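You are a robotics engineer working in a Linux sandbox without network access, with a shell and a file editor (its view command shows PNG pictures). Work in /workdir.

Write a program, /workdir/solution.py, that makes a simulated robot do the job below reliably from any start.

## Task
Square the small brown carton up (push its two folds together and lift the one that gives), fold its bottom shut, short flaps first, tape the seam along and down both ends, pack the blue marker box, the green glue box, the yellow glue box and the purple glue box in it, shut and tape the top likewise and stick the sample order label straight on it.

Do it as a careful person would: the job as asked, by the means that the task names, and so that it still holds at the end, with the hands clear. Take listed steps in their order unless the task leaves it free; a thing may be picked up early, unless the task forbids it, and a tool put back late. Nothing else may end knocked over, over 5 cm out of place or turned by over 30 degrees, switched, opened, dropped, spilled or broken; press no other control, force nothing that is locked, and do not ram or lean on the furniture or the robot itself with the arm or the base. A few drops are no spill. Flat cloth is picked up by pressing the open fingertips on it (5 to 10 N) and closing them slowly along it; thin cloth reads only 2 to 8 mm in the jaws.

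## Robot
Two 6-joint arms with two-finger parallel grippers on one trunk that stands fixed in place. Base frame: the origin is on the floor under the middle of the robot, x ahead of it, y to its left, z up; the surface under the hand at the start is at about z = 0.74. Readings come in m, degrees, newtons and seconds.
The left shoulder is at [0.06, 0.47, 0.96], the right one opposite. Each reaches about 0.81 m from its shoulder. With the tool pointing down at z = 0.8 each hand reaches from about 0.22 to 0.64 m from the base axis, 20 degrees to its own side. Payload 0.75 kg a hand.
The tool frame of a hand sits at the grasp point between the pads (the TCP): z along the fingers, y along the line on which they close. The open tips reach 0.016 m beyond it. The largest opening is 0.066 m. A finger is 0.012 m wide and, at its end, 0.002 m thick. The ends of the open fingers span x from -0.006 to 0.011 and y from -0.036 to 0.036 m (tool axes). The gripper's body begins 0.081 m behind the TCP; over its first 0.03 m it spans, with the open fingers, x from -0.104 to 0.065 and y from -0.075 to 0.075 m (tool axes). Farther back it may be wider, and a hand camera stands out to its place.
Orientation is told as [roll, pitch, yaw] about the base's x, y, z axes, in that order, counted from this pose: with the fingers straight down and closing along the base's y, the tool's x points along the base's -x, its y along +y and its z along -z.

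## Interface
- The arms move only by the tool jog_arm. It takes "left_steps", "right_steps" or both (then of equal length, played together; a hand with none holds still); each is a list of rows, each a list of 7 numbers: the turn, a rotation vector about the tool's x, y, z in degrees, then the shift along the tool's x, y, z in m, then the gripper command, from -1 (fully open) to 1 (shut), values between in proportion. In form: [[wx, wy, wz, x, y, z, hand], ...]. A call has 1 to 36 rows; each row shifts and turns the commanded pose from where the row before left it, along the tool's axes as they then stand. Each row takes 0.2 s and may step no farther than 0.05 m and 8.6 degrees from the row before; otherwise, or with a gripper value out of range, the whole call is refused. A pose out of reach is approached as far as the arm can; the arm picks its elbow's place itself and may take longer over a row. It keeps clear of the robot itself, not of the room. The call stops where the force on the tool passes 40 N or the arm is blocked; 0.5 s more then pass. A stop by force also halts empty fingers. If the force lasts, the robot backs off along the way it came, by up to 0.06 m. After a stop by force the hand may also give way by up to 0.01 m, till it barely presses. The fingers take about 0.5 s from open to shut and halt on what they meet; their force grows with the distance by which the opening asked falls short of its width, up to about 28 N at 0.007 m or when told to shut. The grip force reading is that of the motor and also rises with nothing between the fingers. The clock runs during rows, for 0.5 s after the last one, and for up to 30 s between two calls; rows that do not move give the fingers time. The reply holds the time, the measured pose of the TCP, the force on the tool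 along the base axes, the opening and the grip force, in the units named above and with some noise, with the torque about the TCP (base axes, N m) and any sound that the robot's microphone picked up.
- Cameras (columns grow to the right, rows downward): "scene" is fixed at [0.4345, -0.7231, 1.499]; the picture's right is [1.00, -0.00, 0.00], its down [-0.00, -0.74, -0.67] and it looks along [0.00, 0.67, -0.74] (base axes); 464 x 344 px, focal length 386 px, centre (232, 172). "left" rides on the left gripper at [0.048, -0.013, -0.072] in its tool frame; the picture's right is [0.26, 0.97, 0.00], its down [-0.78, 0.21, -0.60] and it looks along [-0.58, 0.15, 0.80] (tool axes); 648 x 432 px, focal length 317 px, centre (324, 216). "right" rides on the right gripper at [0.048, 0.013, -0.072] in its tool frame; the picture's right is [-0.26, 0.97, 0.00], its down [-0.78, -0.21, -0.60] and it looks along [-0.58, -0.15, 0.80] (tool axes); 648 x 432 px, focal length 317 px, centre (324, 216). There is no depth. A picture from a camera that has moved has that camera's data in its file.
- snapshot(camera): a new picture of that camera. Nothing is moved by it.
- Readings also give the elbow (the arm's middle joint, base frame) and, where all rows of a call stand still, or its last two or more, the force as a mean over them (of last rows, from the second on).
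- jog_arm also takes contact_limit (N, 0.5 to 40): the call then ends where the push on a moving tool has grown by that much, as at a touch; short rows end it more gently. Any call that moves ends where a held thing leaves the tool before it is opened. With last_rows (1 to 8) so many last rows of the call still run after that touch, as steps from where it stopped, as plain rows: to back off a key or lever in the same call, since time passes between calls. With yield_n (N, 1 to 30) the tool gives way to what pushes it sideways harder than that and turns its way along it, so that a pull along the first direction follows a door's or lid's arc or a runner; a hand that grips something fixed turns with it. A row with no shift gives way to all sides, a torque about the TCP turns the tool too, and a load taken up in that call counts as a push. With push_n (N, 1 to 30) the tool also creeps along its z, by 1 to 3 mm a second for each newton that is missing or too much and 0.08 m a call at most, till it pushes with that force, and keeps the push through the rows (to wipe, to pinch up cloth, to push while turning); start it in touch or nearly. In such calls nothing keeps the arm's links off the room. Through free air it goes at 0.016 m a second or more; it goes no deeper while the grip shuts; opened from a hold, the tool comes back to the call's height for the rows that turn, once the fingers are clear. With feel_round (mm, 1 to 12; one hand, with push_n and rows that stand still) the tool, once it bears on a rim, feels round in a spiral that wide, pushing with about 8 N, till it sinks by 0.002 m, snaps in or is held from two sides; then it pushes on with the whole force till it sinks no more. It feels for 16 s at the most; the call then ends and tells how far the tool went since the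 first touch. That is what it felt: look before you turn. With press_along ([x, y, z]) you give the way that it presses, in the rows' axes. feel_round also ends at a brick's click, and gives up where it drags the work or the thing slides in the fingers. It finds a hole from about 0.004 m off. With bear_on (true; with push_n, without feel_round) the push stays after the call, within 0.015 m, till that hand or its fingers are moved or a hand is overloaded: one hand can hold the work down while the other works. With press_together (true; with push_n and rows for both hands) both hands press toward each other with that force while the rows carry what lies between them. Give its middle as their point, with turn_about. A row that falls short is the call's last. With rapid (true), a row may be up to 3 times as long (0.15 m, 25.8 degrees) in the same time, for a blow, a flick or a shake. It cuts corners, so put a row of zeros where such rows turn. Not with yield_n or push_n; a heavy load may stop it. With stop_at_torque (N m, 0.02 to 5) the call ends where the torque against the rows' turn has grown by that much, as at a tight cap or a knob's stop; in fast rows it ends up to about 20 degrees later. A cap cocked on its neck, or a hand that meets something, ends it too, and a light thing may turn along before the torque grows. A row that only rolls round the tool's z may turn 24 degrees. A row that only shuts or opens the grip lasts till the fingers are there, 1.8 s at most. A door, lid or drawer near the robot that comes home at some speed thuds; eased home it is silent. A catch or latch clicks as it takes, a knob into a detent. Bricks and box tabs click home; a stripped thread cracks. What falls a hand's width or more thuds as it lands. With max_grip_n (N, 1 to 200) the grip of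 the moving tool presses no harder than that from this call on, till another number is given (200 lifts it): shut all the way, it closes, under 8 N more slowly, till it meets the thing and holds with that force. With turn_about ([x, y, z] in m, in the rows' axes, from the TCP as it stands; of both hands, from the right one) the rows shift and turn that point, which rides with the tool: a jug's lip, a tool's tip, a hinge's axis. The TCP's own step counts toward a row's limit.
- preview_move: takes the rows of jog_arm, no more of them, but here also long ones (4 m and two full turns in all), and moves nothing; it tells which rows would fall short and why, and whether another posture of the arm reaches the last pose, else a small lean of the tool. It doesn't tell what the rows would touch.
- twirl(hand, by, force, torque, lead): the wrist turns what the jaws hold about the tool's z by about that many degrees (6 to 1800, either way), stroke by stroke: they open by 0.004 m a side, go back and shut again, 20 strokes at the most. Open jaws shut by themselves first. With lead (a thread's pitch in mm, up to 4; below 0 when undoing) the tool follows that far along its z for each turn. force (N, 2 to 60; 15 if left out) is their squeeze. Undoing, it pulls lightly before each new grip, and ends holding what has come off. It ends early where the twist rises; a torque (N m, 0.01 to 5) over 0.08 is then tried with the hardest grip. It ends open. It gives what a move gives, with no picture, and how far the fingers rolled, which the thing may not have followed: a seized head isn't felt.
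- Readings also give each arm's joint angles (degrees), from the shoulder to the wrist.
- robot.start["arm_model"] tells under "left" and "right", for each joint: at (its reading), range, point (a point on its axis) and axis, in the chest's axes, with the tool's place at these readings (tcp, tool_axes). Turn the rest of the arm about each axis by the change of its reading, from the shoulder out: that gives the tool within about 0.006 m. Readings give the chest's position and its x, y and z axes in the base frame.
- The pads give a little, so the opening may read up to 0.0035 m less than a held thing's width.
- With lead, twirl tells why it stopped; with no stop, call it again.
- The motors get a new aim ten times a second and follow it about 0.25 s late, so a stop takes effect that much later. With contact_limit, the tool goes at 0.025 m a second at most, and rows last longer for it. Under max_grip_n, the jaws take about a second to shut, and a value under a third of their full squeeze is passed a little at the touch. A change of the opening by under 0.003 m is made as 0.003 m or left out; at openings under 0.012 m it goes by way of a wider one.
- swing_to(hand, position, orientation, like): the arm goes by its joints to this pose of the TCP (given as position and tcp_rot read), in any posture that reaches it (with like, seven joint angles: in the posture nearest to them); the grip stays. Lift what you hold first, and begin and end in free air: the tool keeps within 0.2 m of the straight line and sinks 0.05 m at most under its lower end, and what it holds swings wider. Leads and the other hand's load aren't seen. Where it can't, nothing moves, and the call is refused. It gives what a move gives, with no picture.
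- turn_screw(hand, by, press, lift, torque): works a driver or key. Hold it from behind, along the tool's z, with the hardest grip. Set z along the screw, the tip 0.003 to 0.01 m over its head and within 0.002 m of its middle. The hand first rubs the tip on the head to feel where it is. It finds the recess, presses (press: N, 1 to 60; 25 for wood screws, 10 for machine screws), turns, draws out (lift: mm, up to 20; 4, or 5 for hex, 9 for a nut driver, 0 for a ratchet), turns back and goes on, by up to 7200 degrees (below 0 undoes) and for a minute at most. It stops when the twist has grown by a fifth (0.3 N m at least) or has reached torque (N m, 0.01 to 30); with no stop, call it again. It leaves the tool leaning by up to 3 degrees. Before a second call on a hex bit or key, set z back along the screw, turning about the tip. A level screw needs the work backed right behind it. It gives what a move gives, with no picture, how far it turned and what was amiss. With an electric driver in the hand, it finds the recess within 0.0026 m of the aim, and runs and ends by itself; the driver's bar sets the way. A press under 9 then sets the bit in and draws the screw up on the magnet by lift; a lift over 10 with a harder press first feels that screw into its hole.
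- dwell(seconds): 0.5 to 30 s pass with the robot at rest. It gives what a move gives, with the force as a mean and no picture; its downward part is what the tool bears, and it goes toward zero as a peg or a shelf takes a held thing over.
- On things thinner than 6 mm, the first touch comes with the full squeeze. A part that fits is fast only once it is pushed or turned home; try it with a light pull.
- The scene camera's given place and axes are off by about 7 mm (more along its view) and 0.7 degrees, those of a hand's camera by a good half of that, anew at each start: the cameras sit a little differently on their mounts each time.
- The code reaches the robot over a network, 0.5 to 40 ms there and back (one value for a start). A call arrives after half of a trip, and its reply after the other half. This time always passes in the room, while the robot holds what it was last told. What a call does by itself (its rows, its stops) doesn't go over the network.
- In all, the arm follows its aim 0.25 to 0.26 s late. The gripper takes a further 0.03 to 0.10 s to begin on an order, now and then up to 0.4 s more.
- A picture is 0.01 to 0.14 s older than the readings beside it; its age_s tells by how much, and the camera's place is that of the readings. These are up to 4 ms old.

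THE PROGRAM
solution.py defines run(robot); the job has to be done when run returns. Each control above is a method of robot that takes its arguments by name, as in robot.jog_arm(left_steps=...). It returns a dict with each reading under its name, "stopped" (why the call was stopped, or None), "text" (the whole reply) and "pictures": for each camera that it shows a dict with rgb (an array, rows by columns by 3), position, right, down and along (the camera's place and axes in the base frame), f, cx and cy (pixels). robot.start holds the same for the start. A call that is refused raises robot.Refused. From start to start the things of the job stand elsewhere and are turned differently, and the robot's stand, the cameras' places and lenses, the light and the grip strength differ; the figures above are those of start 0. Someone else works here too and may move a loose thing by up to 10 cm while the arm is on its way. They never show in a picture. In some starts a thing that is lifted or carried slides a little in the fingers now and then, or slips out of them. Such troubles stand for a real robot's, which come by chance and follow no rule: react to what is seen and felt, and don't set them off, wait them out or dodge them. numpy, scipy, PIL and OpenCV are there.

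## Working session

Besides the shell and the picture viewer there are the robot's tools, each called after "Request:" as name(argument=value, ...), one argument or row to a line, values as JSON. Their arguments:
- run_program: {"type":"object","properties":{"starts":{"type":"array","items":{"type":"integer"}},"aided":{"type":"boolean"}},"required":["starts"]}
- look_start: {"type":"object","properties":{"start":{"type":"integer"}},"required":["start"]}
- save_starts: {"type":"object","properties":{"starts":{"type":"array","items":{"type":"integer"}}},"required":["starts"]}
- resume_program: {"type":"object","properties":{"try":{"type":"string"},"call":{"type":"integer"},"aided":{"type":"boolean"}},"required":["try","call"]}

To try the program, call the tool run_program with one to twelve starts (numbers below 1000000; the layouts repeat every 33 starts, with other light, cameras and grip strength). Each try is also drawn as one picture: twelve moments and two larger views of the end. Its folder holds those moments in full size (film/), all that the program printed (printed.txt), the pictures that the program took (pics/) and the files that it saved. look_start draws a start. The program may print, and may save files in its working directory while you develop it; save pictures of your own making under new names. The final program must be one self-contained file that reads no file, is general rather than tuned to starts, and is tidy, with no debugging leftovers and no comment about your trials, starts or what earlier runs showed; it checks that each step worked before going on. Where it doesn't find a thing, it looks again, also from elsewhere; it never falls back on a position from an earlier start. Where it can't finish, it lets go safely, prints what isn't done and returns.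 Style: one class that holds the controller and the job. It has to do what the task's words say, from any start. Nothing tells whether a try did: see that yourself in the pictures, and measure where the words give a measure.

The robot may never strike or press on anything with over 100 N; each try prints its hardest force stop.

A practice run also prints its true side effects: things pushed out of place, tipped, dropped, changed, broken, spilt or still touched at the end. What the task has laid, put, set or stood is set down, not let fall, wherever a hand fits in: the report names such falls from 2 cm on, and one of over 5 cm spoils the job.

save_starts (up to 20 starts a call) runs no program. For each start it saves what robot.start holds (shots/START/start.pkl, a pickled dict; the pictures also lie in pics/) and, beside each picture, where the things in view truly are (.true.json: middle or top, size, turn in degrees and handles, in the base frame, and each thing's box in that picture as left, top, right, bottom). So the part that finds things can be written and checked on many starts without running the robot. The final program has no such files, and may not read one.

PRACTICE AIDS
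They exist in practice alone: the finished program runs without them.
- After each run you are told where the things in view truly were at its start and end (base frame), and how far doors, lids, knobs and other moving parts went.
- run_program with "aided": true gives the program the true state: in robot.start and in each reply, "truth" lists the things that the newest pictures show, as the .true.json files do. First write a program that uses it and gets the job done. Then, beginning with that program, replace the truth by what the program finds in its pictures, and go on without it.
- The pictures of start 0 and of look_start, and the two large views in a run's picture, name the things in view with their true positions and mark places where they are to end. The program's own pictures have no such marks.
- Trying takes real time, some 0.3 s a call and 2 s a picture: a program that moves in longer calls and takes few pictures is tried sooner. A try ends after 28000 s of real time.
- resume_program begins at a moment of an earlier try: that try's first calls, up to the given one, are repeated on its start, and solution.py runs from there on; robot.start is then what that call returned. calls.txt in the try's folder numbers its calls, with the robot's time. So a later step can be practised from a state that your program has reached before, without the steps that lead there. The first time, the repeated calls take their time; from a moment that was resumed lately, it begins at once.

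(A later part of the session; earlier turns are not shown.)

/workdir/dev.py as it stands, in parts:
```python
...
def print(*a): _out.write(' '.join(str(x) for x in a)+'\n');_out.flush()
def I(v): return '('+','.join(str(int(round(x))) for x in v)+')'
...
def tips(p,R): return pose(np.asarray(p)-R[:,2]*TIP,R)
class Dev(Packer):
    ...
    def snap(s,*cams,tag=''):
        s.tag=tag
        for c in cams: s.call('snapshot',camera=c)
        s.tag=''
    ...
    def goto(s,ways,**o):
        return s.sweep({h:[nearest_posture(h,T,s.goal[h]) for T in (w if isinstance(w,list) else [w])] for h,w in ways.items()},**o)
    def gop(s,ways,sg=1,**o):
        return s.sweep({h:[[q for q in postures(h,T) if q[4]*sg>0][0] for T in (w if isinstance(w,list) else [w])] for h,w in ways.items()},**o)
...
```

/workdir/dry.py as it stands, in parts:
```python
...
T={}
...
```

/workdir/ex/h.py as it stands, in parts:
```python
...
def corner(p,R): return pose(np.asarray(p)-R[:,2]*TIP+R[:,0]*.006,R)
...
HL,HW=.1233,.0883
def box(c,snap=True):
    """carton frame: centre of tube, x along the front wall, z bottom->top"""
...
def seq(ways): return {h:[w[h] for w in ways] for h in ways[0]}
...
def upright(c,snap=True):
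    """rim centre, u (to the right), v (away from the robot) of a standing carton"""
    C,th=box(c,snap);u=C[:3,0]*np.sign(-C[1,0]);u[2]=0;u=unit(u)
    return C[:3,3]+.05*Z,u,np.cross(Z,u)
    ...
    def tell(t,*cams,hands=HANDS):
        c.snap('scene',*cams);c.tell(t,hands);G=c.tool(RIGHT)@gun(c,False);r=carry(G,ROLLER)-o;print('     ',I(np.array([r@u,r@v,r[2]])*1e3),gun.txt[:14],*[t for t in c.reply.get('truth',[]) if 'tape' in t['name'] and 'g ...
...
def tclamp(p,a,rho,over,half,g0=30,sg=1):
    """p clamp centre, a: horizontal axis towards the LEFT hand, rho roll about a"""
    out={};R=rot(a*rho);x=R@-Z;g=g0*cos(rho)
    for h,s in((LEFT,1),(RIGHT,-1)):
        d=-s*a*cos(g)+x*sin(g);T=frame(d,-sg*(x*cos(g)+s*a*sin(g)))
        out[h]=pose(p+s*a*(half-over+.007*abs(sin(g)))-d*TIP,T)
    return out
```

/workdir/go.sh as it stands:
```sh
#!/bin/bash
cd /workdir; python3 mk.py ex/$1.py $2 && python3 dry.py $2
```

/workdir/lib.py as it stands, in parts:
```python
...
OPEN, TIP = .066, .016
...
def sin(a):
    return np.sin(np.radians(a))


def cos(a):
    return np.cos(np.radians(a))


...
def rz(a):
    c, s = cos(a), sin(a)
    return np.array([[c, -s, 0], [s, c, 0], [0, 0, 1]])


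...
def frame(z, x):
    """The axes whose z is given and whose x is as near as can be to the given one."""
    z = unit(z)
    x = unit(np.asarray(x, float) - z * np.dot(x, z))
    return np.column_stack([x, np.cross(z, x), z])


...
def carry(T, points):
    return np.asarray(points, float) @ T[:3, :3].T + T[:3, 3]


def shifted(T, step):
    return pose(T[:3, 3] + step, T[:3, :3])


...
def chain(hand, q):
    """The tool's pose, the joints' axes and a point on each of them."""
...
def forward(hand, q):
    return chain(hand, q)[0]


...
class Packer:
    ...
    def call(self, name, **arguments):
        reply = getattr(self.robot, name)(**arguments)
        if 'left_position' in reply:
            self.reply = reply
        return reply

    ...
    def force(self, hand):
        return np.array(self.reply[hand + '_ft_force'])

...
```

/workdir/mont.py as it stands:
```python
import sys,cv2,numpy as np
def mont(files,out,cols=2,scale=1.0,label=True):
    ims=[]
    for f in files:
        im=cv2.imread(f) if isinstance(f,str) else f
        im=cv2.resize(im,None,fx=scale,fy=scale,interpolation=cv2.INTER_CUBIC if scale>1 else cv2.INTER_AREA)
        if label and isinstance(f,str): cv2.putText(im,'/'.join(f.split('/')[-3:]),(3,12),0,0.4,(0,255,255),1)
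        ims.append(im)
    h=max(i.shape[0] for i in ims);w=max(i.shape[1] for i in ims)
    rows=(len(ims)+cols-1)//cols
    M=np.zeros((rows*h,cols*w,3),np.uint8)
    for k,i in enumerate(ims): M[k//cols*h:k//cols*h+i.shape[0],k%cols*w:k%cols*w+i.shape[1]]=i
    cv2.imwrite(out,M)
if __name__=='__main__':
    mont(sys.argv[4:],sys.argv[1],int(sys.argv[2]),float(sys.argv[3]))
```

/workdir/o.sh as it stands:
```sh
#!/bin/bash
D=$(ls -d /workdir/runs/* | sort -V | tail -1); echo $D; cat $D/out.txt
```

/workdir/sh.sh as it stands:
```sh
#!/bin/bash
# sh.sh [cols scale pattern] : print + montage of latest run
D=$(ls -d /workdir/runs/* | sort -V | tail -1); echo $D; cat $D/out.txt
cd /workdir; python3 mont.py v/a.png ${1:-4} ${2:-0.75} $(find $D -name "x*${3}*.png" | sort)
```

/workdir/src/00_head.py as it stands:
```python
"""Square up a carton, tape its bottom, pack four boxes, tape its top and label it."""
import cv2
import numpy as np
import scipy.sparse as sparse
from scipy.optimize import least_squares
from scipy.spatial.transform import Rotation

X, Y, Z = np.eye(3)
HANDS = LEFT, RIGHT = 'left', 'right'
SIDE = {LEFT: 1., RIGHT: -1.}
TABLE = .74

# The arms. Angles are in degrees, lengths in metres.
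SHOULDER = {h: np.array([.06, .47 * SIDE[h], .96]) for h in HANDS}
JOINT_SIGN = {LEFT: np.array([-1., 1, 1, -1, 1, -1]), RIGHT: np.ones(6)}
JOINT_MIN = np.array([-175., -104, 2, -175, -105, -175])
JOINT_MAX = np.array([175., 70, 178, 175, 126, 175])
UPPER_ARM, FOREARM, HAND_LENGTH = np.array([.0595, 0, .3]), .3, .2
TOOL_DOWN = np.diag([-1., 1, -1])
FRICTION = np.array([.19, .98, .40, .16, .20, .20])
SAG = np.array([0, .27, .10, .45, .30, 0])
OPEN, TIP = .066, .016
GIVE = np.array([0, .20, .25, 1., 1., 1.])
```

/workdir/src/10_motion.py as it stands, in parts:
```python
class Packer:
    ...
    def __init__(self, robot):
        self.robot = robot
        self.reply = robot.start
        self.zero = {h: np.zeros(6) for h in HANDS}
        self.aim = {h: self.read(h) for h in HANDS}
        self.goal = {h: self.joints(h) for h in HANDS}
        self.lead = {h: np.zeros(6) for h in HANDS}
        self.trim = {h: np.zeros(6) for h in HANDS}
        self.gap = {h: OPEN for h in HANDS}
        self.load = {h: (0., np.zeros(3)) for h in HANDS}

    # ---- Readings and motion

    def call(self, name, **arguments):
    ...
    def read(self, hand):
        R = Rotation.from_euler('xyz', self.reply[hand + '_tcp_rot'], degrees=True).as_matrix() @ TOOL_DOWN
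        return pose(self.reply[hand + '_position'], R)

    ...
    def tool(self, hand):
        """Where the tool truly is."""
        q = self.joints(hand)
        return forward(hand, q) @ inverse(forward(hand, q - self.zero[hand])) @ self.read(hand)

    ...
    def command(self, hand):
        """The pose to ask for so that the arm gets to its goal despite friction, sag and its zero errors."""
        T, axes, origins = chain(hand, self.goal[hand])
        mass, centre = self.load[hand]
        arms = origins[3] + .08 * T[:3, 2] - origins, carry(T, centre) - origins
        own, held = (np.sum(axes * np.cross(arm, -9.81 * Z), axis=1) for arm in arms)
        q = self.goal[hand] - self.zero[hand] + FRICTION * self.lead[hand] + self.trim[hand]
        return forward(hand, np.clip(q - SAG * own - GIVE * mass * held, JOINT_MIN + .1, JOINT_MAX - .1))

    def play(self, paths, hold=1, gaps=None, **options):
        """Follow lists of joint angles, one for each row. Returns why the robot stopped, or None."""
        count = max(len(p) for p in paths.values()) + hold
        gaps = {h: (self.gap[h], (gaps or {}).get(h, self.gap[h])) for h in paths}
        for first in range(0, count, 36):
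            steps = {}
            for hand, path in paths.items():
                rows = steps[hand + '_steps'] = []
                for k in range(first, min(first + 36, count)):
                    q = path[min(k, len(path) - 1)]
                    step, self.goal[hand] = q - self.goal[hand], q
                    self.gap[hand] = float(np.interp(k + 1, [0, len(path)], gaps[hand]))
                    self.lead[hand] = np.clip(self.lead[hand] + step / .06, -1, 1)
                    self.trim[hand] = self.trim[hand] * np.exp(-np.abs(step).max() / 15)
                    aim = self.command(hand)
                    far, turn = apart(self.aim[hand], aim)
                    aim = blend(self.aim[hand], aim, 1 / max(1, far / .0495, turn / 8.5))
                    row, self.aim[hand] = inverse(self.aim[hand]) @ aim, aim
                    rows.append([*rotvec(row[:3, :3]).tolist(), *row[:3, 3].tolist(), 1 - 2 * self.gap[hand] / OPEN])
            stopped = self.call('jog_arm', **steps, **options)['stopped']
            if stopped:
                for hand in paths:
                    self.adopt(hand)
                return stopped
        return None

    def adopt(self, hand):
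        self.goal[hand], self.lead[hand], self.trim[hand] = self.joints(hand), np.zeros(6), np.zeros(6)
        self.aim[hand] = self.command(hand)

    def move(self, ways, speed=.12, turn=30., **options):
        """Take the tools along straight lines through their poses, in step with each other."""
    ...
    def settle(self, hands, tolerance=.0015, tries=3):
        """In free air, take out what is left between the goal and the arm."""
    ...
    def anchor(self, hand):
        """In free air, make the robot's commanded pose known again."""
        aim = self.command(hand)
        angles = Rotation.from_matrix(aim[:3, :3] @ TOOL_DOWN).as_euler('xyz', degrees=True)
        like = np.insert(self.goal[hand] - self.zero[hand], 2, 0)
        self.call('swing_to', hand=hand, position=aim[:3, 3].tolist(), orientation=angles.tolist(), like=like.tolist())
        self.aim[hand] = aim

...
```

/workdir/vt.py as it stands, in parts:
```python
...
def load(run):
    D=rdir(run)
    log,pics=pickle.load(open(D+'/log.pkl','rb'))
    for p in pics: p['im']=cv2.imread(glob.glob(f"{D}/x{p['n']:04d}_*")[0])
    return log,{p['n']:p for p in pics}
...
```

```bash
cd /workdir; cat > an7.py <<'EOF'
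from lib import *
import pickle,glob
np.set_printoptions(precision=2,suppress=True,linewidth=200)
Z0={LEFT:np.array([1.2,.65,-.64,-4.02,.79,.34]),RIGHT:np.array([.92,.75,-.53,-2.2,-.06,2.63])}
v=np.array([.439,.898,0])
def show(run,n,h,F,pt=(0,0,TIP)):
    e=[e for e in pickle.load(open(glob.glob(f'runs/{run}*')[0]+'/log.pkl','rb'))[0] if e['n']==n][0];r=e['r']
    q=np.delete(r[h+'_joint angles'],2)+Z0[h];T,ax,o=chain(h,q);F=np.array(F)
    tau=np.sum(ax*np.cross(carry(T,pt)-o,F),1)
    print(run,n,h,'dq',q-e['goal'][h],'tau',tau,'ratio',(q-e['goal'][h])/np.where(abs(tau)>.5,tau,np.nan),r[h+'_ft_force'])
for n in(164,166,168,172,174):
    show('052',n,LEFT,19*v);show('052',n,RIGHT,-19*v)
show('047',126,LEFT,21*Z);show('047',132,LEFT,20*Z);show('044',151,LEFT,17*Z)
EOF
python3 an7.py
```

```text
052 164 left dq [-2.78 -0.11  0.47 -1.28  0.74 -0.85] tau [-9.51 -0.08 -0.21 -1.66  1.25  0.  ] ratio [0.29  nan  nan 0.77 0.59  nan] [15.1, 16.0, -2.4]
052 164 right dq [-0.47  0.8   0.97 -0.83  1.04 -1.01] tau [-1.58  2.13  6.86 -0.29  2.13 -0.  ] ratio [0.3  0.37 0.14  nan 0.49  nan] [-12.0, -23.0, 2.2]
052 166 left dq [-2.78  0.09 -0.09 -1.44  0.39 -1.05] tau [-9.54 -0.06 -0.2  -1.73  1.16  0.  ] ratio [0.29  nan  nan 0.83 0.33  nan] [8.4, 17.1, -3.0]
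052 166 right dq [-0.57  0.9   1.02 -1.26  0.83 -0.69] tau [-1.59  1.78  6.67 -0.33  2.08  0.  ] ratio [0.36 0.5  0.15  nan 0.4   nan] [-8.3, -18.1, -5.7]
052 168 left dq [-3.34  0.34 -0.43 -0.96 -0.42 -0.96] tau [-9.56 -0.04 -0.24 -1.34 -0.35  0.  ] ratio [0.35  nan  nan 0.71  nan  nan] [4.0, 19.0, 1.6]
052 168 right dq [-0.47  0.45  0.63 -1.71  0.36 -0.96] tau [-1.54  0.67  5.25 -1.17  0.39 -0.  ] ratio [0.3  0.68 0.12 1.46  nan  nan] [-8.5, -15.7, 1.3]
052 172 left dq [-2.8   1.01  0.01 -0.24  0.49 -1.36] tau [-9.55 -0.1  -0.36  0.12  1.64  0.  ] ratio [0.29  nan  nan  nan 0.3   nan] [12.6, 12.2, -5.2]
052 172 right dq [-0.62  0.37  0.58  0.56  0.55 -1.2 ] tau [-1.67  1.36  6.22  0.94  0.97 -0.  ] ratio [0.37 0.27 0.09 0.59 0.57  nan] [-6.1, -14.9, -3.1]
052 174 left dq [-2.28  0.15  0.01 -1.37  0.62 -0.81] tau [-9.5  -0.08 -0.17 -1.6   1.31 -0.  ] ratio [0.24  nan  nan 0.85 0.48  nan] [-0.1, 15.7, 1.8]
052 174 right dq [-0.47  0.44  0.72 -0.15  0.17 -0.87] tau [-1.6   2.54  6.98 -0.23  2.09 -0.  ] ratio [0.29 0.17 0.1   nan 0.08  nan] [-9.4, -15.6, 6.7]
047 126 left dq [ 0.45 -1.53 -0.51 -0.57  0.21  0.11] tau [  0.   -10.73  -7.65  -1.45  -1.31   0.  ] ratio [  nan  0.14  0.07  0.39 -0.16   nan] [-4.4, 2.2, 22.2]
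047 132 left dq [-0.24 -1.01 -0.52  1.51  0.77  0.54] tau [  0.   -11.21  -6.39   2.79  -0.02  -0.  ] ratio [ nan 0.09 0.08 0.54  nan  nan] [1.4, 0.3, 20.0]
044 151 left dq [-0.21 -1.21 -0.24  1.53  0.39  0.81] tau [ 0.   -9.54 -5.45  2.36 -0.03 -0.  ] ratio [ nan 0.13 0.04 0.65  nan  nan] [-1.5, 2.2, 16.6]
```

```bash
cd /workdir; python3 - <<'EOF'
s=open('src/10_motion.py').read()
s=s.replace("""        self.load = {h: (0., np.zeros(3)) for h in HANDS}
""","""        self.load = {h: (0., np.zeros(3)) for h in HANDS}
        self.push = {h: np.zeros(3) for h in HANDS}
        self.point = {h: TIP * Z for h in HANDS}
""")
s=s.replace("""        arms = origins[3] + .08 * T[:3, 2] - origins, carry(T, centre) - origins
        own, held = (np.sum(axes * np.cross(arm, -9.81 * Z), axis=1) for arm in arms)
        q = self.goal[hand] - self.zero[hand] + FRICTION * self.lead[hand] + self.trim[hand]
        return forward(hand, np.clip(q - SAG * own - GIVE * mass * held, JOINT_MIN + .1, JOINT_MAX - .1))
""","""        own, held, pushing = (np.sum(axes * np.cross(point - origins, force), axis=1) for point, force in (
            (origins[3] + .08 * T[:3, 2], 9.81 * Z), (carry(T, centre), 9.81 * mass * Z),
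            (carry(T, self.point[hand]), self.push[hand])))
        q = self.goal[hand] - self.zero[hand] + FRICTION * self.lead[hand] + self.trim[hand]
        return forward(hand, np.clip(q + SAG * own + GIVE * (held + pushing), JOINT_MIN + .1, JOINT_MAX - .1))
""")
s=s.replace("def play(self, paths, hold=1, gaps=None, **options):","def play(self, paths, hold=1, gaps=None, pushes=None, **options):")
s=s.replace("""        for first in range(0, count, 36):
""","""        pushes = {h: (self.push[h], (pushes or {}).get(h, self.push[h])) for h in paths}
        for first in range(0, count, 36):
""")
s=s.replace("""                    self.gap[hand] = float(np.interp(k + 1, [0, len(path)], gaps[hand]))
""","""                    share = min(1, (k + 1) / len(path))
                    self.gap[hand], self.push[hand] = (a + share * (b - a) for a, b in (gaps[hand], pushes[hand]))
""")
s=s.replace("""        self.aim[hand] = self.command(hand)

    def move""","""        self.push[hand] = np.zeros(3)
        self.aim[hand] = self.command(hand)

    def move""")
open('src/10_motion.py','w').write(s)
s=open('src/00_head.py').read()
s=s.replace("GIVE = np.array([0, .20, .25, 1., 1., 1.])","GIVE = np.array([.29, .15, .13, .7, .45, 3.6])")
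open('src/00_head.py','w').write(s)
EOF
cat > ex/d5.py <<'EOF'
def job(c):
    c.anchor(LEFT);c.anchor(RIGHT)
    o,u,v=upright(c);p=o-.067*Z
    def at(rho,over=.0,z=.02):
        hh=max(.12*cos(rho),-.07*cos(rho))+.1233*abs(sin(rho));m=np.array([p[0],p[1],.74+hh+z])
        P=tclamp(m,v,rho,over,HW);P[LEFT]=corner(m+v*(HW-over),tool(-v,60));return P
    P=at(0,-.04,0);c.gap={LEFT:0,RIGHT:OPEN}
    c.gop({h:[shifted(P[h],.15*Z),P[h]] for h in HANDS},sg=-1);c.move(at(0,-.006,0));c.settle(HANDS);c.snap('scene');c.tell('pre')
    c.move(at(0,.0,0),speed=.03);F=18
    c.play({h:[c.goal[h]]*5 for h in HANDS},pushes={LEFT:-F*v,RIGHT:F*v});c.snap('scene');c.tell('clamp')
    c.move(at(0),speed=.04);c.snap('scene');c.tell('lift')
    for aa in((15,30,45),(60,75,90),(105,120,135),(150,165,180)):
        c.move(seq([at(a) for a in aa]),speed=.08,turn=25);c.snap('scene');c.tell(f'roll {aa}');C,th=box(c,False);print('   ',I(C[:3,3]*1e3),C[:3,2],th)
    c.move(at(180,z=-.002),speed=.03);c.snap('scene');c.tell('down')
    c.play({h:[c.goal[h]]*4 for h in HANDS},pushes={LEFT:0*v,RIGHT:0*v})
    c.move(at(180,-.03,z=-.002),speed=.04);c.snap('scene');c.tell('free')
    c.move({h:shifted(at(180,-.05)[h],.2*Z) for h in HANDS});c.snap('scene',LEFT,RIGHT)
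EOF
./go.sh d5 047:156
```

```text
resume /workdir/runs/047_start26 156 snapshot
dry ok
```

Request:
resume_program(
  try="runs/047_start26",
  call=156,
  aided=true,
)

```text
start 26: the program ran to its end; ended at 299 s after 32 calls; force stops 3, the hardest at 45 N; side effects: none; picture: runs/053_start26/film.png
truly, at the start (base frame, m): small brown carton middle [0.478, -0.049, 0.742], turned -84.0 degrees; blue marker box middle [0.68, 0.209, 0.76], turned -24.0 degrees; small brown carton inside top [0.433, -0.054, 0.828], turned -84.0 degrees; green glue box middle [0.718, 0.331, 0.761], turned 36.0 degrees; yellow glue box middle [0.544, 0.165, 0.754], turned -94.0 degrees; purple glue box middle [0.562, 0.355, 0.754], turned -4.0 degrees; sample order label middle [0.636, -0.388, 0.815], turned -79.0 degrees; small brown carton left bottom flap middle [0.385, -0.024, 0.749], turned to 0.0 degrees (shut 90.0, open 0.0); small brown carton front bottom flap middle [0.385, -0.059, 0.742], turned to 0.0 degrees (shut 90.0, open 0.0); small brown carton back bottom flap middle [0.402, -0.228, 0.752], turned to 0.0 degrees (shut 90.0, open 0.0); small brown carton left wall middle [0.474, -0.015, 0.749], turned to 2.0 degrees (shut 90.0, open 0.0); small brown carton back wall middle [0.496, -0.218, 0.752], turned to 178.0 degrees (shut 90.0, open 0.0); small brown carton left top flap middle [0.564, -0.005, 0.749], turned to 0.0 degrees (shut 90.0, open 0.0); small brown carton front top flap middle [0.571, -0.04, 0.742], turned to 0.0 degrees (shut 90.0, open 0.0); small brown carton back top flap middle [0.589, -0.209, 0.752], turned to 0.0 degrees (shut 90.0, open 0.0)
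truly, at the end (base frame, m): small brown carton middle [0.347, -0.052, 0.876], turned -31.0 degrees; blue marker box middle [0.68, 0.209, 0.76], turned -24.0 degrees; small brown carton inside top [0.392, 0.022, 0.921], turned -31.0 degrees; green glue box middle [0.718, 0.331, 0.761], turned 36.0 degrees; yellow glue box middle [0.399, 0.435, 0.754], turned 119.0 degrees; purple glue box middle [0.562, 0.355, 0.754], turned -4.0 degrees; sample order label middle [0.636, -0.388, 0.815], turned -79.0 degrees; small brown carton back bottom flap middle [0.42, 0.056, 0.927], turned to 90.4 degrees (shut 90.0, open 0.0); small brown carton back wall middle [0.442, 0.093, 0.876], turned to 92.3 degrees (shut 90.0, open 0.0); small brown carton front bottom flap middle [0.369, -0.015, 0.927], turned to 90.6 degrees (shut 90.0, open 0.0); small brown carton left bottom flap middle [0.325, 0.061, 0.912], turned to 104.7 degrees (shut 90.0, open 0.0); small brown carton right bottom flap middle [0.463, -0.019, 0.916], turned to 99.1 degrees (shut 90.0, open 0.0); small brown carton left wall middle [0.29, 0.084, 0.876], turned to 87.7 degrees (shut 90.0, open 0.0); small brown carton right wall middle [0.499, -0.042, 0.876], turned to 87.7 degrees (shut 90.0, open 0.0); small brown carton back top flap middle [0.442, 0.093, 0.783], turned to 1.0 degrees (shut 90.0, open 0.0); small brown carton left top flap middle [0.29, 0.084, 0.787], turned to 0.0 degrees (shut 90.0, open 0.0)
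truly, parts that move: small brown carton left bottom flap turns from 90 (shut) to 0 (open) degrees: 0 at the start, 0 to 105.1 on the way, 104.7 at the end; small brown carton front bottom flap turns from 90 (shut) to 0 (open) degrees: 0 at the start, 0 to 90.6 on the way, 90.6 at the end; small brown carton back bottom flap turns from 90 (shut) to 0 (open) degrees: 0 at the start, 0 to 90.5 on the way, 90.4 at the end; small brown carton left wall turns from 90 (shut) to 0 (open) degrees: 2 at the start, 2 to 87.7 on the way, 87.7 at the end; small brown carton back wall turns from 90 (shut) to 0 (open) degrees: 178 at the start, 92.3 to 178 on the way, 92.3 at the end; small brown carton left top flap turns from 90 (shut) to 0 (open) degrees: 0 at the start, 0 to 0 on the way, 0 at the end; small brown carton front top flap turns from 90 (shut) to 0 (open) degrees: 0 at the start, -6 to 1.3 on the way, -0.8 at the end; small brown carton back top flap turns from 90 (shut) to 0 (open) degrees: 0 at the start, -0.3 to 5.3 on the way, 1 at the end
```

```bash
cd /workdir; ./sh.sh 4 0.6 scene
```

```text
/workdir/runs/053_start26
[166] pre L(436,111,864) e(0,-1,1) F(2,0,-3) g0| R(338,-88,869) e(-1,0,1) F(4,3,-3) g66| B(347,-65,876) y-26 t90 BB90 FB91 LB105 LW88 RB99 
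[169] clamp L(436,107,864) e(2,1,1) F(9,15,-3) g0| R(340,-82,866) e(-1,0,-2) F(-11,-17,2) g66| B(346,-64,878) y-27 t90 BB90 FB91 LB105 LW88 RB99 
[171] lift L(435,108,881) e(1,1,-2) F(8,15,-3) g0| R(339,-81,885) e(-2,1,-3) F(-9,-18,-4) g66| B(348,-65,880) y-26 t91 BB90 FB91 LB105 LW88 RB99 
[173] roll (15, 30, 45) L(430,104,933) e(-4,-2,-2) F(3,14,-3) g0| R(353,-88,935) e(8,-3,-1) F(-3,-14,3) g66| B(366,-79,876) y-14 t89 BB90 FB91 LB105 LW88 RB99 
    (389,4,877) [-0.    0.01 -1.  ] 87.7
[175] roll (60, 75, 90) L(433,108,888) e(-1,1,2) F(7,16,2) g0| R(354,-88,893) e(12,-6,10) F(-2,-18,11) g64| B(364,-73,877) y-21 t88 BB90 FB91 FT-5 LB105 LW88 RB99 
    (399,6,879) [ 0.02  0.02 -1.  ] 87.7
[177] roll (105, 120, 135) L(433,107,900) e(0,1,1) F(9,15,3) g0| R(336,-77,910) e(-1,5,9) F(-9,-16,2) g66| B(340,-62,876) y-30 t89 BB90 FB91 LB105 LW88 RB99 
    (386,12,878) [ 0.01  0.02 -1.  ] 87.7
STOP 178 stopped in row 8 (right hand): the force on the tool passed its limit at 45 N (the readings are from after the stop); the commanded pose is now the measured one
[179] roll (150, 165, 180) L(442,117,871) e(0,0,1) F(5,-1,-1) g0| R(341,-64,922) e(0,0,0) F(1,1,0) g66| B(347,-51,876) y-31 t90 BB90 FB91 FT-2 LB105 LW88 RB99 
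    (395,22,876) [-0. -0. -1.] 87.7
STOP 180 stopped in row 10 (right hand): the force on the tool passed its limit at 40 N (the readings are from after the stop); the commanded pose is now the measured one
[181] down L(445,122,842) e(0,0,0) F(1,-1,0) g0| R(344,-60,926) e(0,0,0) F(-1,-2,2) g66| B(350,-46,876) y-31 t90 BB90 BT5 FB91 FT-6 LB105 LW88 RB99 
STOP 183 stopped in row 10 (right hand): the force on the tool passed its limit at 42 N (the readings are from after the stop); the commanded pose is now the measured one
[184] free L(447,126,828) e(0,0,0) F(3,0,-1) g0| R(341,-66,928) e(0,0,0) F(-1,-3,2) g66| B(347,-51,876) y-31 t90 BB90 FB91 FT-2 LB105 LW88 RB99 
```

View /workdir/v/a.png

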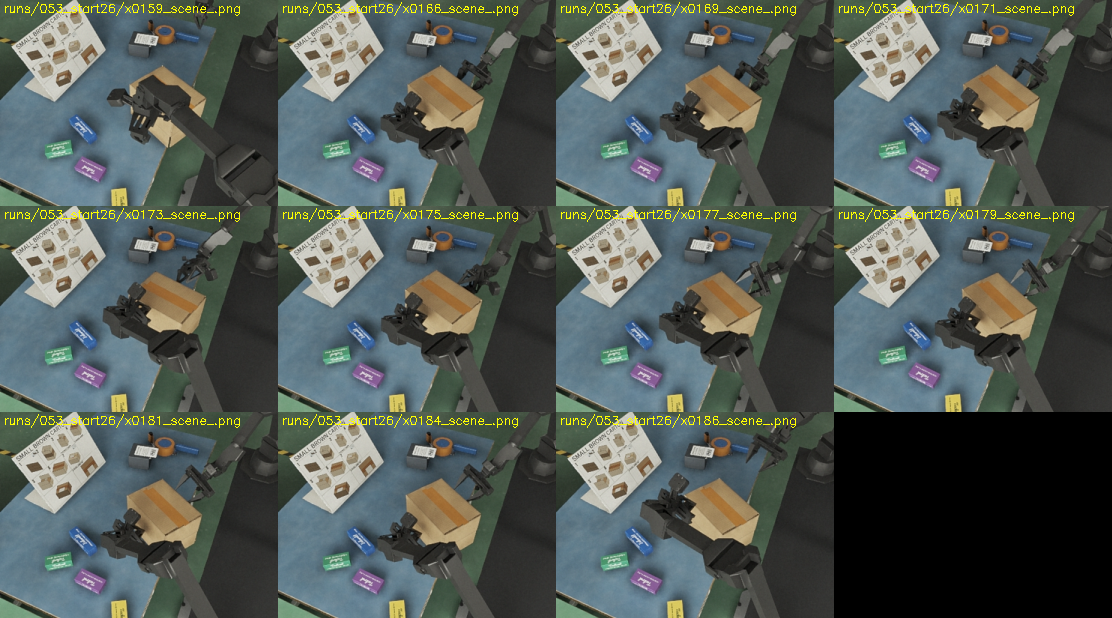

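```bash
cd /workdir; cat > ex/d6.py <<'EOF'
def job(c):
    c.anchor(LEFT);c.anchor(RIGHT);first=True
    for gap,tl,F in((0,60,6),(0,60,14),(OPEN,60,10),(OPEN,88,10),(0,88,10),(OPEN,35,10)):
        o,u,v=upright(c);p=o-.05*Z
        def at(over,z=0): return {h:corner(p+s*v*(HW-over)+z*Z,tool(-s*v,tl)) for h,s in((LEFT,1),(RIGHT,-1))}
        P=at(-.03);c.gap={LEFT:gap,RIGHT:gap}
        if first: c.gop({h:[shifted(P[h],.15*Z),P[h]] for h in HANDS},sg=-1);first=False
        else: c.goto(P)
        c.move(at(-.006));c.settle(HANDS);c.move(at(0),speed=.03)
        c.play({h:[c.goal[h]]*4 for h in HANDS},pushes={LEFT:-F*v,RIGHT:F*v});c.tell(f'clamp {gap} {tl} {F}')
        c.move(at(0,.03),speed=.06,hold=0)
        for k in range(4):
            c.snap('scene');C,th=box(c,False);print('   t',c.reply['time'],'z',round(C[2,3]*1e3-876,1),'up',C[:3,2],'hands',I([c.tool(h)[2,3]*1e3 for h in HANDS]),I(c.force(LEFT)),I(c.force(RIGHT)))
            if k<3: c.call('dwell',seconds=.5+k*.5)
        c.move(at(0,.02),speed=.06);c.move(at(0,.0),speed=.06)
        c.play({h:[c.goal[h]]*3 for h in HANDS},pushes={LEFT:0*v,RIGHT:0*v});c.move(at(-.03))
EOF
./go.sh d6 047:156
```

```text
resume /workdir/runs/047_start26 156 snapshot
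dry ok
```

Request:
resume_program(
  try="runs/047_start26",
  call=156,
  aided=true,
)

```text
start 26: the program ran to its end; ended at 370 s after 118 calls; force stops 0; side effects: none; picture: runs/054_start26/film.png
truly, at the start (base frame, m): small brown carton middle [0.478, -0.049, 0.742], turned -84.0 degrees; blue marker box middle [0.68, 0.209, 0.76], turned -24.0 degrees; small brown carton inside top [0.433, -0.054, 0.828], turned -84.0 degrees; green glue box middle [0.718, 0.331, 0.761], turned 36.0 degrees; yellow glue box middle [0.544, 0.165, 0.754], turned -94.0 degrees; purple glue box middle [0.562, 0.355, 0.754], turned -4.0 degrees; sample order label middle [0.636, -0.388, 0.815], turned -79.0 degrees; small brown carton left bottom flap middle [0.385, -0.024, 0.749], turned to 0.0 degrees (shut 90.0, open 0.0); small brown carton front bottom flap middle [0.385, -0.059, 0.742], turned to 0.0 degrees (shut 90.0, open 0.0); small brown carton back bottom flap middle [0.402, -0.228, 0.752], turned to 0.0 degrees (shut 90.0, open 0.0); small brown carton left wall middle [0.474, -0.015, 0.749], turned to 2.0 degrees (shut 90.0, open 0.0); small brown carton back wall middle [0.496, -0.218, 0.752], turned to 178.0 degrees (shut 90.0, open 0.0); small brown carton left top flap middle [0.564, -0.005, 0.749], turned to 0.0 degrees (shut 90.0, open 0.0); small brown carton front top flap middle [0.571, -0.04, 0.742], turned to 0.0 degrees (shut 90.0, open 0.0); small brown carton back top flap middle [0.589, -0.209, 0.752], turned to 0.0 degrees (shut 90.0, open 0.0)
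truly, at the end (base frame, m): small brown carton middle [0.338, -0.072, 0.876], turned -29.0 degrees; blue marker box middle [0.68, 0.209, 0.76], turned -24.0 degrees; small brown carton inside top [0.38, 0.004, 0.921], turned -29.0 degrees; green glue box middle [0.718, 0.331, 0.761], turned 36.0 degrees; yellow glue box middle [0.399, 0.435, 0.754], turned 119.0 degrees; purple glue box middle [0.562, 0.355, 0.754], turned -4.0 degrees; sample order label middle [0.636, -0.388, 0.815], turned -79.0 degrees; small brown carton back wall middle [0.427, 0.077, 0.876], turned to 92.3 degrees (shut 90.0, open 0.0); small brown carton front bottom flap middle [0.359, -0.034, 0.927], turned to 90.5 degrees (shut 90.0, open 0.0); small brown carton back bottom flap middle [0.407, 0.039, 0.927], turned to 90.3 degrees (shut 90.0, open 0.0); small brown carton back top flap middle [0.427, 0.076, 0.783], turned to 0.8 degrees (shut 90.0, open 0.0); small brown carton front top flap middle [0.338, -0.071, 0.783], turned to 1.3 degrees (shut 90.0, open 0.0); small brown carton left bottom flap middle [0.312, 0.04, 0.912], turned to 104.9 degrees (shut 90.0, open 0.0); small brown carton right bottom flap middle [0.453, -0.035, 0.916], turned to 99.1 degrees (shut 90.0, open 0.0); small brown carton left wall middle [0.276, 0.061, 0.876], turned to 87.7 degrees (shut 90.0, open 0.0); small brown carton left top flap middle [0.276, 0.061, 0.787], turned to 0.0 degrees (shut 90.0, open 0.0)
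truly, parts that move: small brown carton left bottom flap turns from 90 (shut) to 0 (open) degrees: 0 at the start, 0 to 105.1 on the way, 104.9 at the end; small brown carton front bottom flap turns from 90 (shut) to 0 (open) degrees: 0 at the start, 0 to 90.6 on the way, 90.5 at the end; small brown carton back bottom flap turns from 90 (shut) to 0 (open) degrees: 0 at the start, 0 to 90.5 on the way, 90.3 at the end; small brown carton left wall turns from 90 (shut) to 0 (open) degrees: 2 at the start, 2 to 87.7 on the way, 87.7 at the end; small brown carton back wall turns from 90 (shut) to 0 (open) degrees: 178 at the start, 92.3 to 178 on the way, 92.3 at the end; small brown carton left top flap turns from 90 (shut) to 0 (open) degrees: 0 at the start, 0 to 0 on the way, 0 at the end; small brown carton front top flap turns from 90 (shut) to 0 (open) degrees: 0 at the start, -0.3 to 1.5 on the way, 1.3 at the end; small brown carton back top flap turns from 90 (shut) to 0 (open) degrees: 0 at the start, -0.3 to 0.8 on the way, 0.8 at the end
```

```bash
cd /workdir; ./o.sh | cut -c1-130
```

```text
/workdir/runs/054_start26
[165] clamp 0 60 6 L(435,106,881) e(1,-1,2) F(6,4,-2) g0| R(341,-82,878) e(0,1,-1) F(-4,-8,1) g0| B(346,-66,876) y-26 t90 BB90 FB9
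   t 274.0 z 0.0 up [-0. -0. -1.] hands (909,909) (3,5,-3) (-1,-5,-4)
   t 275.0 z 0.0 up [-0. -0. -1.] hands (911,909) (2,5,-3) (-3,-6,-4)
   t 276.6 z 0.0 up [-0. -0. -1.] hands (911,910) (6,5,-3) (-3,-6,-4)
   t 278.6 z 0.0 up [-0. -0. -1.] hands (912,910) (5,4,-2) (-4,-6,-3)
[183] clamp 0 60 14 L(433,103,879) e(-1,-1,0) F(10,11,-2) g0| R(339,-84,877) e(0,0,-2) F(-8,-14,2) g0| B(343,-68,876) y-27 t90 BB9
   t 289.6 z 0.0 up [-0. -0. -1.] hands (906,909) (5,10,-4) (-5,-11,-4)
   t 290.6 z 0.0 up [-0. -0. -1.] hands (908,909) (6,12,-2) (-5,-12,-4)
   t 292.2 z 0.0 up [-0. -0. -1.] hands (908,910) (7,12,-3) (-6,-12,-4)
   t 294.2 z 0.0 up [-0. -0. -1.] hands (909,910) (7,11,-3) (-6,-13,-4)
[203] clamp 0.066 60 10 L(434,100,881) e(-1,-1,2) F(10,6,-2) g66| R(336,-85,877) e(0,0,-2) F(-6,-13,2) g66| B(340,-69,876) y-28 t9
   t 306.9 z 0.0 up [-0. -0. -1.] hands (908,908) (4,7,-3) (-4,-7,-4)
   t 307.9 z 0.0 up [-0. -0. -1.] hands (909,909) (5,9,-2) (-4,-9,-4)
   t 309.4 z 0.0 up [-0. -0. -1.] hands (909,909) (6,8,-2) (-5,-10,-4)
   t 311.4 z 0.0 up [-0. -0. -1.] hands (911,910) (6,8,-2) (-4,-9,-4)
[223] clamp 0.066 88 10 L(434,102,871) e(1,4,1) F(12,12,-2) g66| R(335,-86,870) e(0,0,0) F(-8,-16,5) g65| B(340,-69,876) y-28 t90 
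   t 325.1 z 27.5 up [ 0.01 -0.01 -1.  ] hands (897,899) (11,8,-5) (-1,-7,-6)
   t 326.1 z 27.5 up [ 0.01 -0.01 -1.  ] hands (897,899) (11,8,-5) (-2,-8,-5)
   t 327.7 z 28.0 up [ 0.01 -0.01 -1.  ] hands (898,899) (10,7,-4) (-2,-8,-6)
   t 329.7 z 28.5 up [ 0.01 -0.01 -1.  ] hands (898,899) (9,8,-4) (-3,-8,-5)
[243] clamp 0 88 10 L(435,99,871) e(2,2,0) F(10,10,-4) g0| R(335,-87,871) e(0,0,0) F(-8,-14,4) g0| B(340,-70,876) y-28 t90 BB90 FB
   t 342.4 z 27.0 up [-0. -0. -1.] hands (898,898) (11,5,-4) (-2,-5,-7)
   t 343.4 z 27.0 up [-0. -0. -1.] hands (898,898) (11,6,-4) (-2,-7,-6)
   t 344.9 z 27.5 up [-0. -0. -1.] hands (899,898) (11,7,-4) (-3,-6,-6)
   t 346.9 z 27.5 up [-0. -0. -1.] hands (899,898) (10,6,-4) (-4,-7,-5)
[262] clamp 0.066 35 10 L(433,92,889) e(0,-3,4) F(3,8,0) g66| R(335,-84,885) e(0,1,0) F(-7,-10,0) g66| B(338,-72,876) y-28 t90 BB9
   t 360.7 z 0.0 up [-0. -0. -1.] hands (915,915) (4,6,-3) (-4,-7,-3)
   t 361.7 z 0.0 up [-0. -0. -1.] hands (916,916) (3,5,-2) (-4,-7,-4)
   t 363.2 z 0.0 up [-0. -0. -1.] hands (916,917) (5,6,-3) (-4,-7,-4)
   t 365.2 z 0.0 up [-0. -0. -1.] hands (917,917) (6,7,-2) (-4,-8,-2)
```

```bash
cd /workdir
cat > ex/d6.py <<'EOF'
def job(c):
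    c.anchor(LEFT);c.anchor(RIGHT);first=True
    for gap,tl,roll in((0,82,0),(0,76,0),(0,70,0),(0,98,0),(0,105,0),(0,80,90),(0,70,90),(0,55,90)):
        F=10
        o,u,v=upright(c);p=o-.04*Z
        def at(over,z=0): return {h:tips(p+s*v*(HW-over+.002)+z*Z,tool(-s*v,tl)@rz(roll)) for h,s in((LEFT,1),(RIGHT,-1))}
        P=at(-.03);c.gap={LEFT:gap,RIGHT:gap}
        if first: c.gop({h:[shifted(P[h],.15*Z),P[h]] for h in HANDS},sg=-1);first=False
        else: c.goto(P)
        c.move(at(-.006));c.move(at(0),speed=.03)
        c.play({h:[c.goal[h]]*4 for h in HANDS},pushes={LEFT:-F*v,RIGHT:F*v})
        c.move(at(0,.03),speed=.06,hold=4)
        c.snap('scene');C,th=box(c,False);print(gap,tl,roll,'z',round(C[2,3]*1e3-876,1),'up',C[:3,2],'hands',I([c.tool(h)[2,3]*1e3 for h in HANDS]),I(c.force(LEFT)),I(c.force(RIGHT)))
        c.move(at(0,.0),speed=.06)
        c.play({h:[c.goal[h]]*3 for h in HANDS},pushes={LEFT:0*v,RIGHT:0*v});c.move(at(-.03))
EOF
./go.sh d6 047:156
```

```text
resume /workdir/runs/047_start26 156 snapshot
dry ok
```

Request:
resume_program(
  try="runs/047_start26",
  call=156,
  aided=true,
)

```text
start 26: the program ran to its end; ended at 313 s after 44 calls; force stops 1, the hardest at 47 N; side effects: none; picture: runs/055_start26/film.png
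truly, at the start (base frame, m): small brown carton middle [0.478, -0.049, 0.742], turned -84.0 degrees; blue marker box middle [0.68, 0.209, 0.76], turned -24.0 degrees; small brown carton inside top [0.433, -0.054, 0.828], turned -84.0 degrees; green glue box middle [0.718, 0.331, 0.761], turned 36.0 degrees; yellow glue box middle [0.544, 0.165, 0.754], turned -94.0 degrees; purple glue box middle [0.562, 0.355, 0.754], turned -4.0 degrees; sample order label middle [0.636, -0.388, 0.815], turned -79.0 degrees; small brown carton left bottom flap middle [0.385, -0.024, 0.749], turned to 0.0 degrees (shut 90.0, open 0.0); small brown carton front bottom flap middle [0.385, -0.059, 0.742], turned to 0.0 degrees (shut 90.0, open 0.0); small brown carton back bottom flap middle [0.402, -0.228, 0.752], turned to 0.0 degrees (shut 90.0, open 0.0); small brown carton left wall middle [0.474, -0.015, 0.749], turned to 2.0 degrees (shut 90.0, open 0.0); small brown carton back wall middle [0.496, -0.218, 0.752], turned to 178.0 degrees (shut 90.0, open 0.0); small brown carton left top flap middle [0.564, -0.005, 0.749], turned to 0.0 degrees (shut 90.0, open 0.0); small brown carton front top flap middle [0.571, -0.04, 0.742], turned to 0.0 degrees (shut 90.0, open 0.0); small brown carton back top flap middle [0.589, -0.209, 0.752], turned to 0.0 degrees (shut 90.0, open 0.0)
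truly, at the end (base frame, m): small brown carton middle [0.345, -0.066, 0.876], turned -30.0 degrees; blue marker box middle [0.668, 0.276, 0.76], turned -10.0 degrees; small brown carton inside top [0.388, 0.009, 0.921], turned -30.0 degrees; green glue box middle [0.717, 0.338, 0.761], turned 31.0 degrees; yellow glue box middle [0.399, 0.435, 0.754], turned 119.0 degrees; purple glue box middle [0.562, 0.355, 0.754], turned -4.0 degrees; sample order label middle [0.636, -0.388, 0.815], turned -79.0 degrees; small brown carton front bottom flap middle [0.366, -0.029, 0.927], turned to 90.6 degrees (shut 90.0, open 0.0); small brown carton front top flap middle [0.345, -0.066, 0.783], turned to -0.2 degrees (shut 90.0, open 0.0); small brown carton left bottom flap middle [0.32, 0.046, 0.912], turned to 104.9 degrees (shut 90.0, open 0.0); small brown carton right bottom flap middle [0.46, -0.031, 0.916], turned to 99.1 degrees (shut 90.0, open 0.0); small brown carton left wall middle [0.285, 0.068, 0.876], turned to 87.7 degrees (shut 90.0, open 0.0); small brown carton back bottom flap middle [0.415, 0.044, 0.927], turned to 90.4 degrees (shut 90.0, open 0.0); small brown carton left top flap middle [0.285, 0.068, 0.787], turned to 0.0 degrees (shut 90.0, open 0.0); small brown carton back wall middle [0.436, 0.081, 0.876], turned to 92.3 degrees (shut 90.0, open 0.0); small brown carton back top flap middle [0.436, 0.081, 0.783], turned to 0.0 degrees (shut 90.0, open 0.0)
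truly, parts that move: small brown carton left bottom flap turns from 90 (shut) to 0 (open) degrees: 0 at the start, 0 to 105.1 on the way, 104.9 at the end; small brown carton front bottom flap turns from 90 (shut) to 0 (open) degrees: 0 at the start, 0 to 90.6 on the way, 90.6 at the end; small brown carton back bottom flap turns from 90 (shut) to 0 (open) degrees: 0 at the start, 0 to 90.5 on the way, 90.4 at the end; small brown carton left wall turns from 90 (shut) to 0 (open) degrees: 2 at the start, 2 to 87.7 on the way, 87.7 at the end; small brown carton back wall turns from 90 (shut) to 0 (open) degrees: 178 at the start, 92.3 to 178 on the way, 92.3 at the end; small brown carton left top flap turns from 90 (shut) to 0 (open) degrees: 0 at the start, 0 to 0 on the way, 0 at the end; small brown carton front top flap turns from 90 (shut) to 0 (open) degrees: 0 at the start, -0.4 to 1.1 on the way, -0.2 at the end; small brown carton back top flap turns from 90 (shut) to 0 (open) degrees: 0 at the start, -0.3 to 0 on the way, 0 at the end
```

```bash
cd /workdir; ./o.sh | cut -c1-130; cat ex/c2.py; cat > ex/d7.py <<'EOF'
def job(c):
    c.anchor(LEFT);c.anchor(RIGHT)
    o,u,v=upright(c)
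    def at(x,z,gap=OPEN): return {h:tips(o+s*u*(.1215-x+gap/2)-.02*v+Z*z,frame(-Z,-v)) for h,s in((LEFT,-1),(RIGHT,1))}
    A=lambda a:at(.055*sin(a)-.003*cos(a),.055*cos(a)+.004*sin(a))
    c.move(at(.015,.095,.03));c.move(at(-.02,.095),gaps={h:OPEN for h in HANDS});c.move(at(-.02,.06))
    c.move(seq([A(a) for a in(0,20,40,60)]),speed=.06)
    for top,hold in((125,.5),(125,4),(125,15),(125,30),(140,4),(140,30)):
        c.move(seq([A(a) for a in(80,100,120,top)]),speed=.06);c.call('dwell',seconds=hold);c.snap('scene');c.tell(f'held {top} {hold}',[])
        c.move(seq([A(a) for a in(110,85,60,50)]),speed=.12,hold=0);c.snap('scene');c.tell(f'  free {c.reply["time"]}',[])
        for w in(1,6):
            c.call('dwell',seconds=w);c.snap('scene');c.tell(f'  free {c.reply["time"]}',[])
EOF
./go.sh d7 033:61
```

```text
/workdir/runs/055_start26
0 82 0 z 29.0 up [ 0.01 -0.   -1.  ] hands (912,916) (9,5,-5) (-1,-4,-5)
0 76 0 z 30.5 up [-0.   -0.02 -1.  ] hands (913,920) (8,4,-4) (0,-4,-5)
0 70 0 z 0.5 up [-0. -0. -1.] hands (916,921) (5,9,-2) (-5,-9,-4)
0 98 0 z 28.0 up [-0. -0. -1.] hands (906,910) (11,6,-5) (-2,-7,-6)
STOP 200 stopped in row 26 (left hand): the force on the tool passed its limit at 47 N (the readings are from after the stop); the
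Traceback (most recent call last):
  File "solution.py", line 352, in run
    try: job(c)
         ~~~^^^
  File "solution.py", line 483, in job
    c.move(at(-.006));c.move(at(0),speed=.03)
    ~~~~~~^^^^^^^^^^^
  File "solution.py", line 256, in move
    raise Trouble(f'the {hand} arm cannot follow its way')
<run_path>.Trouble: the left arm cannot follow its way

def job(c):
    o,u,v=upright(c);print(o,u,v)
    c.move({h:down(c.target(h)[:3,3]+.05*Z,0) for h in HANDS});c.gap={h:.05 for h in HANDS}
    P=short(o,u,-25,35)
    c.goto({h:[shifted(P[h],.08*Z),P[h]] for h in HANDS});c.settle(HANDS);c.snap('scene');c.tell('pre');print([I(c.goal[h]) for h in HANDS])
    tl=lambda a:np.interp(a,[0,90,120,160],[35,35,25,14])
    for top in(60,90,110,130,150):
        for a0,a1 in ((0,top//2),(top//2,top)):
            c.move(seq([short(o,u,a,tl(a)) for a in np.linspace(a0,a1,4)]),speed=.06);c.snap('scene');c.tell(f'at {a1}')
        c.move(seq([short(o,u,a,tl(a)) for a in np.linspace(top,-10,8)]),speed=.1);c.snap('scene');c.tell(f'free {top}')
resume /workdir/runs/033_start26 61 jog_arm
dry ok
```

Request:
resume_program(
  try="runs/033_start26",
  call=61,
  aided=true,
)

```text
start 26: the program ran to its end; ended at 261 s after 61 calls; force stops 1, the hardest at 46 N; side effects: none; picture: runs/056_start26/film.png
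truly, at the start (base frame, m): small brown carton middle [0.478, -0.049, 0.742], turned -84.0 degrees; blue marker box middle [0.68, 0.209, 0.76], turned -24.0 degrees; small brown carton inside top [0.433, -0.054, 0.828], turned -84.0 degrees; green glue box middle [0.718, 0.331, 0.761], turned 36.0 degrees; yellow glue box middle [0.544, 0.165, 0.754], turned -94.0 degrees; purple glue box middle [0.562, 0.355, 0.754], turned -4.0 degrees; sample order label middle [0.636, -0.388, 0.815], turned -79.0 degrees; small brown carton left bottom flap middle [0.385, -0.024, 0.749], turned to 0.0 degrees (shut 90.0, open 0.0); small brown carton front bottom flap middle [0.385, -0.059, 0.742], turned to 0.0 degrees (shut 90.0, open 0.0); small brown carton back bottom flap middle [0.402, -0.228, 0.752], turned to 0.0 degrees (shut 90.0, open 0.0); small brown carton left wall middle [0.474, -0.015, 0.749], turned to 2.0 degrees (shut 90.0, open 0.0); small brown carton back wall middle [0.496, -0.218, 0.752], turned to 178.0 degrees (shut 90.0, open 0.0); small brown carton left top flap middle [0.564, -0.005, 0.749], turned to 0.0 degrees (shut 90.0, open 0.0); small brown carton front top flap middle [0.571, -0.04, 0.742], turned to 0.0 degrees (shut 90.0, open 0.0); small brown carton back top flap middle [0.589, -0.209, 0.752], turned to 0.0 degrees (shut 90.0, open 0.0)
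truly, at the end (base frame, m): small brown carton middle [0.293, 0.0, 0.872], turned -91.0 degrees; blue marker box middle [0.68, 0.209, 0.76], turned -24.0 degrees; small brown carton inside top [0.379, -0.001, 0.919], turned -91.0 degrees; green glue box middle [0.718, 0.331, 0.761], turned 36.0 degrees; yellow glue box middle [0.399, 0.435, 0.754], turned 119.0 degrees; purple glue box middle [0.562, 0.355, 0.754], turned -4.0 degrees; sample order label middle [0.636, -0.388, 0.815], turned -79.0 degrees; small brown carton right bottom flap middle [0.379, -0.085, 0.933], turned to 73.1 degrees (shut 90.0, open 0.0); small brown carton left bottom flap middle [0.378, 0.075, 0.93], turned to 77.5 degrees (shut 90.0, open 0.0); small brown carton left wall middle [0.381, 0.117, 0.874], turned to 87.7 degrees (shut 90.0, open 0.0); small brown carton right wall middle [0.379, -0.126, 0.874], turned to 87.7 degrees (shut 90.0, open 0.0); small brown carton front bottom flap middle [0.289, 0.0, 0.965], turned to -1.5 degrees (shut 90.0, open 0.0); small brown carton back bottom flap middle [0.465, -0.009, 0.97], turned to -1.5 degrees (shut 90.0, open 0.0); small brown carton back wall middle [0.467, -0.009, 0.876], turned to 92.3 degrees (shut 90.0, open 0.0); small brown carton left top flap middle [0.384, 0.117, 0.784], turned to 0.7 degrees (shut 90.0, open 0.0); small brown carton right top flap middle [0.381, -0.126, 0.784], turned to 0.1 degrees (shut 90.0, open 0.0)
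truly, parts that move: small brown carton left bottom flap turns from 90 (shut) to 0 (open) degrees: 0 at the start, 0 to 127.8 on the way, 77.5 at the end; small brown carton front bottom flap turns from 90 (shut) to 0 (open) degrees: 0 at the start, -1.5 to 1 on the way, -1.5 at the end; small brown carton back bottom flap turns from 90 (shut) to 0 (open) degrees: 0 at the start, -1.6 to 1.8 on the way, -1.5 at the end; small brown carton left wall turns from 90 (shut) to 0 (open) degrees: 2 at the start, 2 to 132.1 on the way, 87.7 at the end; small brown carton back wall turns from 90 (shut) to 0 (open) degrees: 178 at the start, 47.9 to 178 on the way, 92.3 at the end; small brown carton left top flap turns from 90 (shut) to 0 (open) degrees: 0 at the start, 0 to 0.7 on the way, 0.7 at the end; small brown carton front top flap turns from 90 (shut) to 0 (open) degrees: 0 at the start, 0 to 0.1 on the way, 0.1 at the end; small brown carton back top flap turns from 90 (shut) to 0 (open) degrees: 0 at the start, 0 to 1.5 on the way, 1.2 at the end
```

```bash
cd /workdir; ./o.sh | cut -c1-130
```

```text
/workdir/runs/056_start26
[71] held 125 0.5 B(293,-3,871) y-90 t88 LB112 LW90 RB112 
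[73]   free 108.3 B(294,-2,872) y-90 t88 LB60 LW89 RB60 
[75]   free 109.9 B(294,-2,872) y-90 t88 LB60 LW89 
[77]   free 116.4 B(294,-2,872) y-90 t88 LB60 LW89 
[80] held 125 4 B(294,-2,872) y-90 t88 BB2 LB112 LW89 
[82]   free 124.6 B(294,-2,872) y-90 t88 LB66 LW89 RB67 
[84]   free 126.1 B(294,-2,872) y-90 t88 LB66 LW89 
[86]   free 132.7 B(294,-2,872) y-90 t88 LB66 LW89 
[89] held 125 15 B(294,-2,872) y-90 t88 LB113 LW89 
[91]   free 151.8 B(294,-2,872) y-90 t88 LB68 LW89 RB68 
[93]   free 153.4 B(294,-2,872) y-90 t88 LB68 LW89 RB68 
[95]   free 159.9 B(294,-2,872) y-90 t88 LB68 LW89 RB68 
[98] held 125 30 B(294,-1,872) y-90 t88 LB112 LW88 RB112 
[100]   free 194.1 B(294,-1,872) y-90 t88 LB68 LW88 RB68 
[102]   free 195.6 B(294,-1,872) y-90 t88 LB68 LW88 RB68 
[104]   free 202.2 B(294,-1,872) y-90 t88 LB68 LW88 RB68 
[107] held 140 4 B(293,-1,872) y-91 t88 LB120 LW88 RB116 
[109]   free 210.7 B(293,-1,872) y-91 t88 LB71 LW88 RB72 
[111]   free 212.2 B(293,-1,872) y-91 t88 LB71 LW88 RB72 
[113]   free 218.8 B(293,-1,872) y-91 t88 LB71 LW88 RB72 
[116] held 140 30 B(293,-1,872) y-91 t88 LB127 LW88 RB121 
[118]   free 253.4 B(293,0,872) y-91 t88 LB78 LW88 RB73 
[120]   free 254.9 B(293,0,872) y-91 t88 LB78 LW88 RB73 
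[122]   free 261.4 B(293,0,872) y-91 t88 LB78 LW88 RB73 
```

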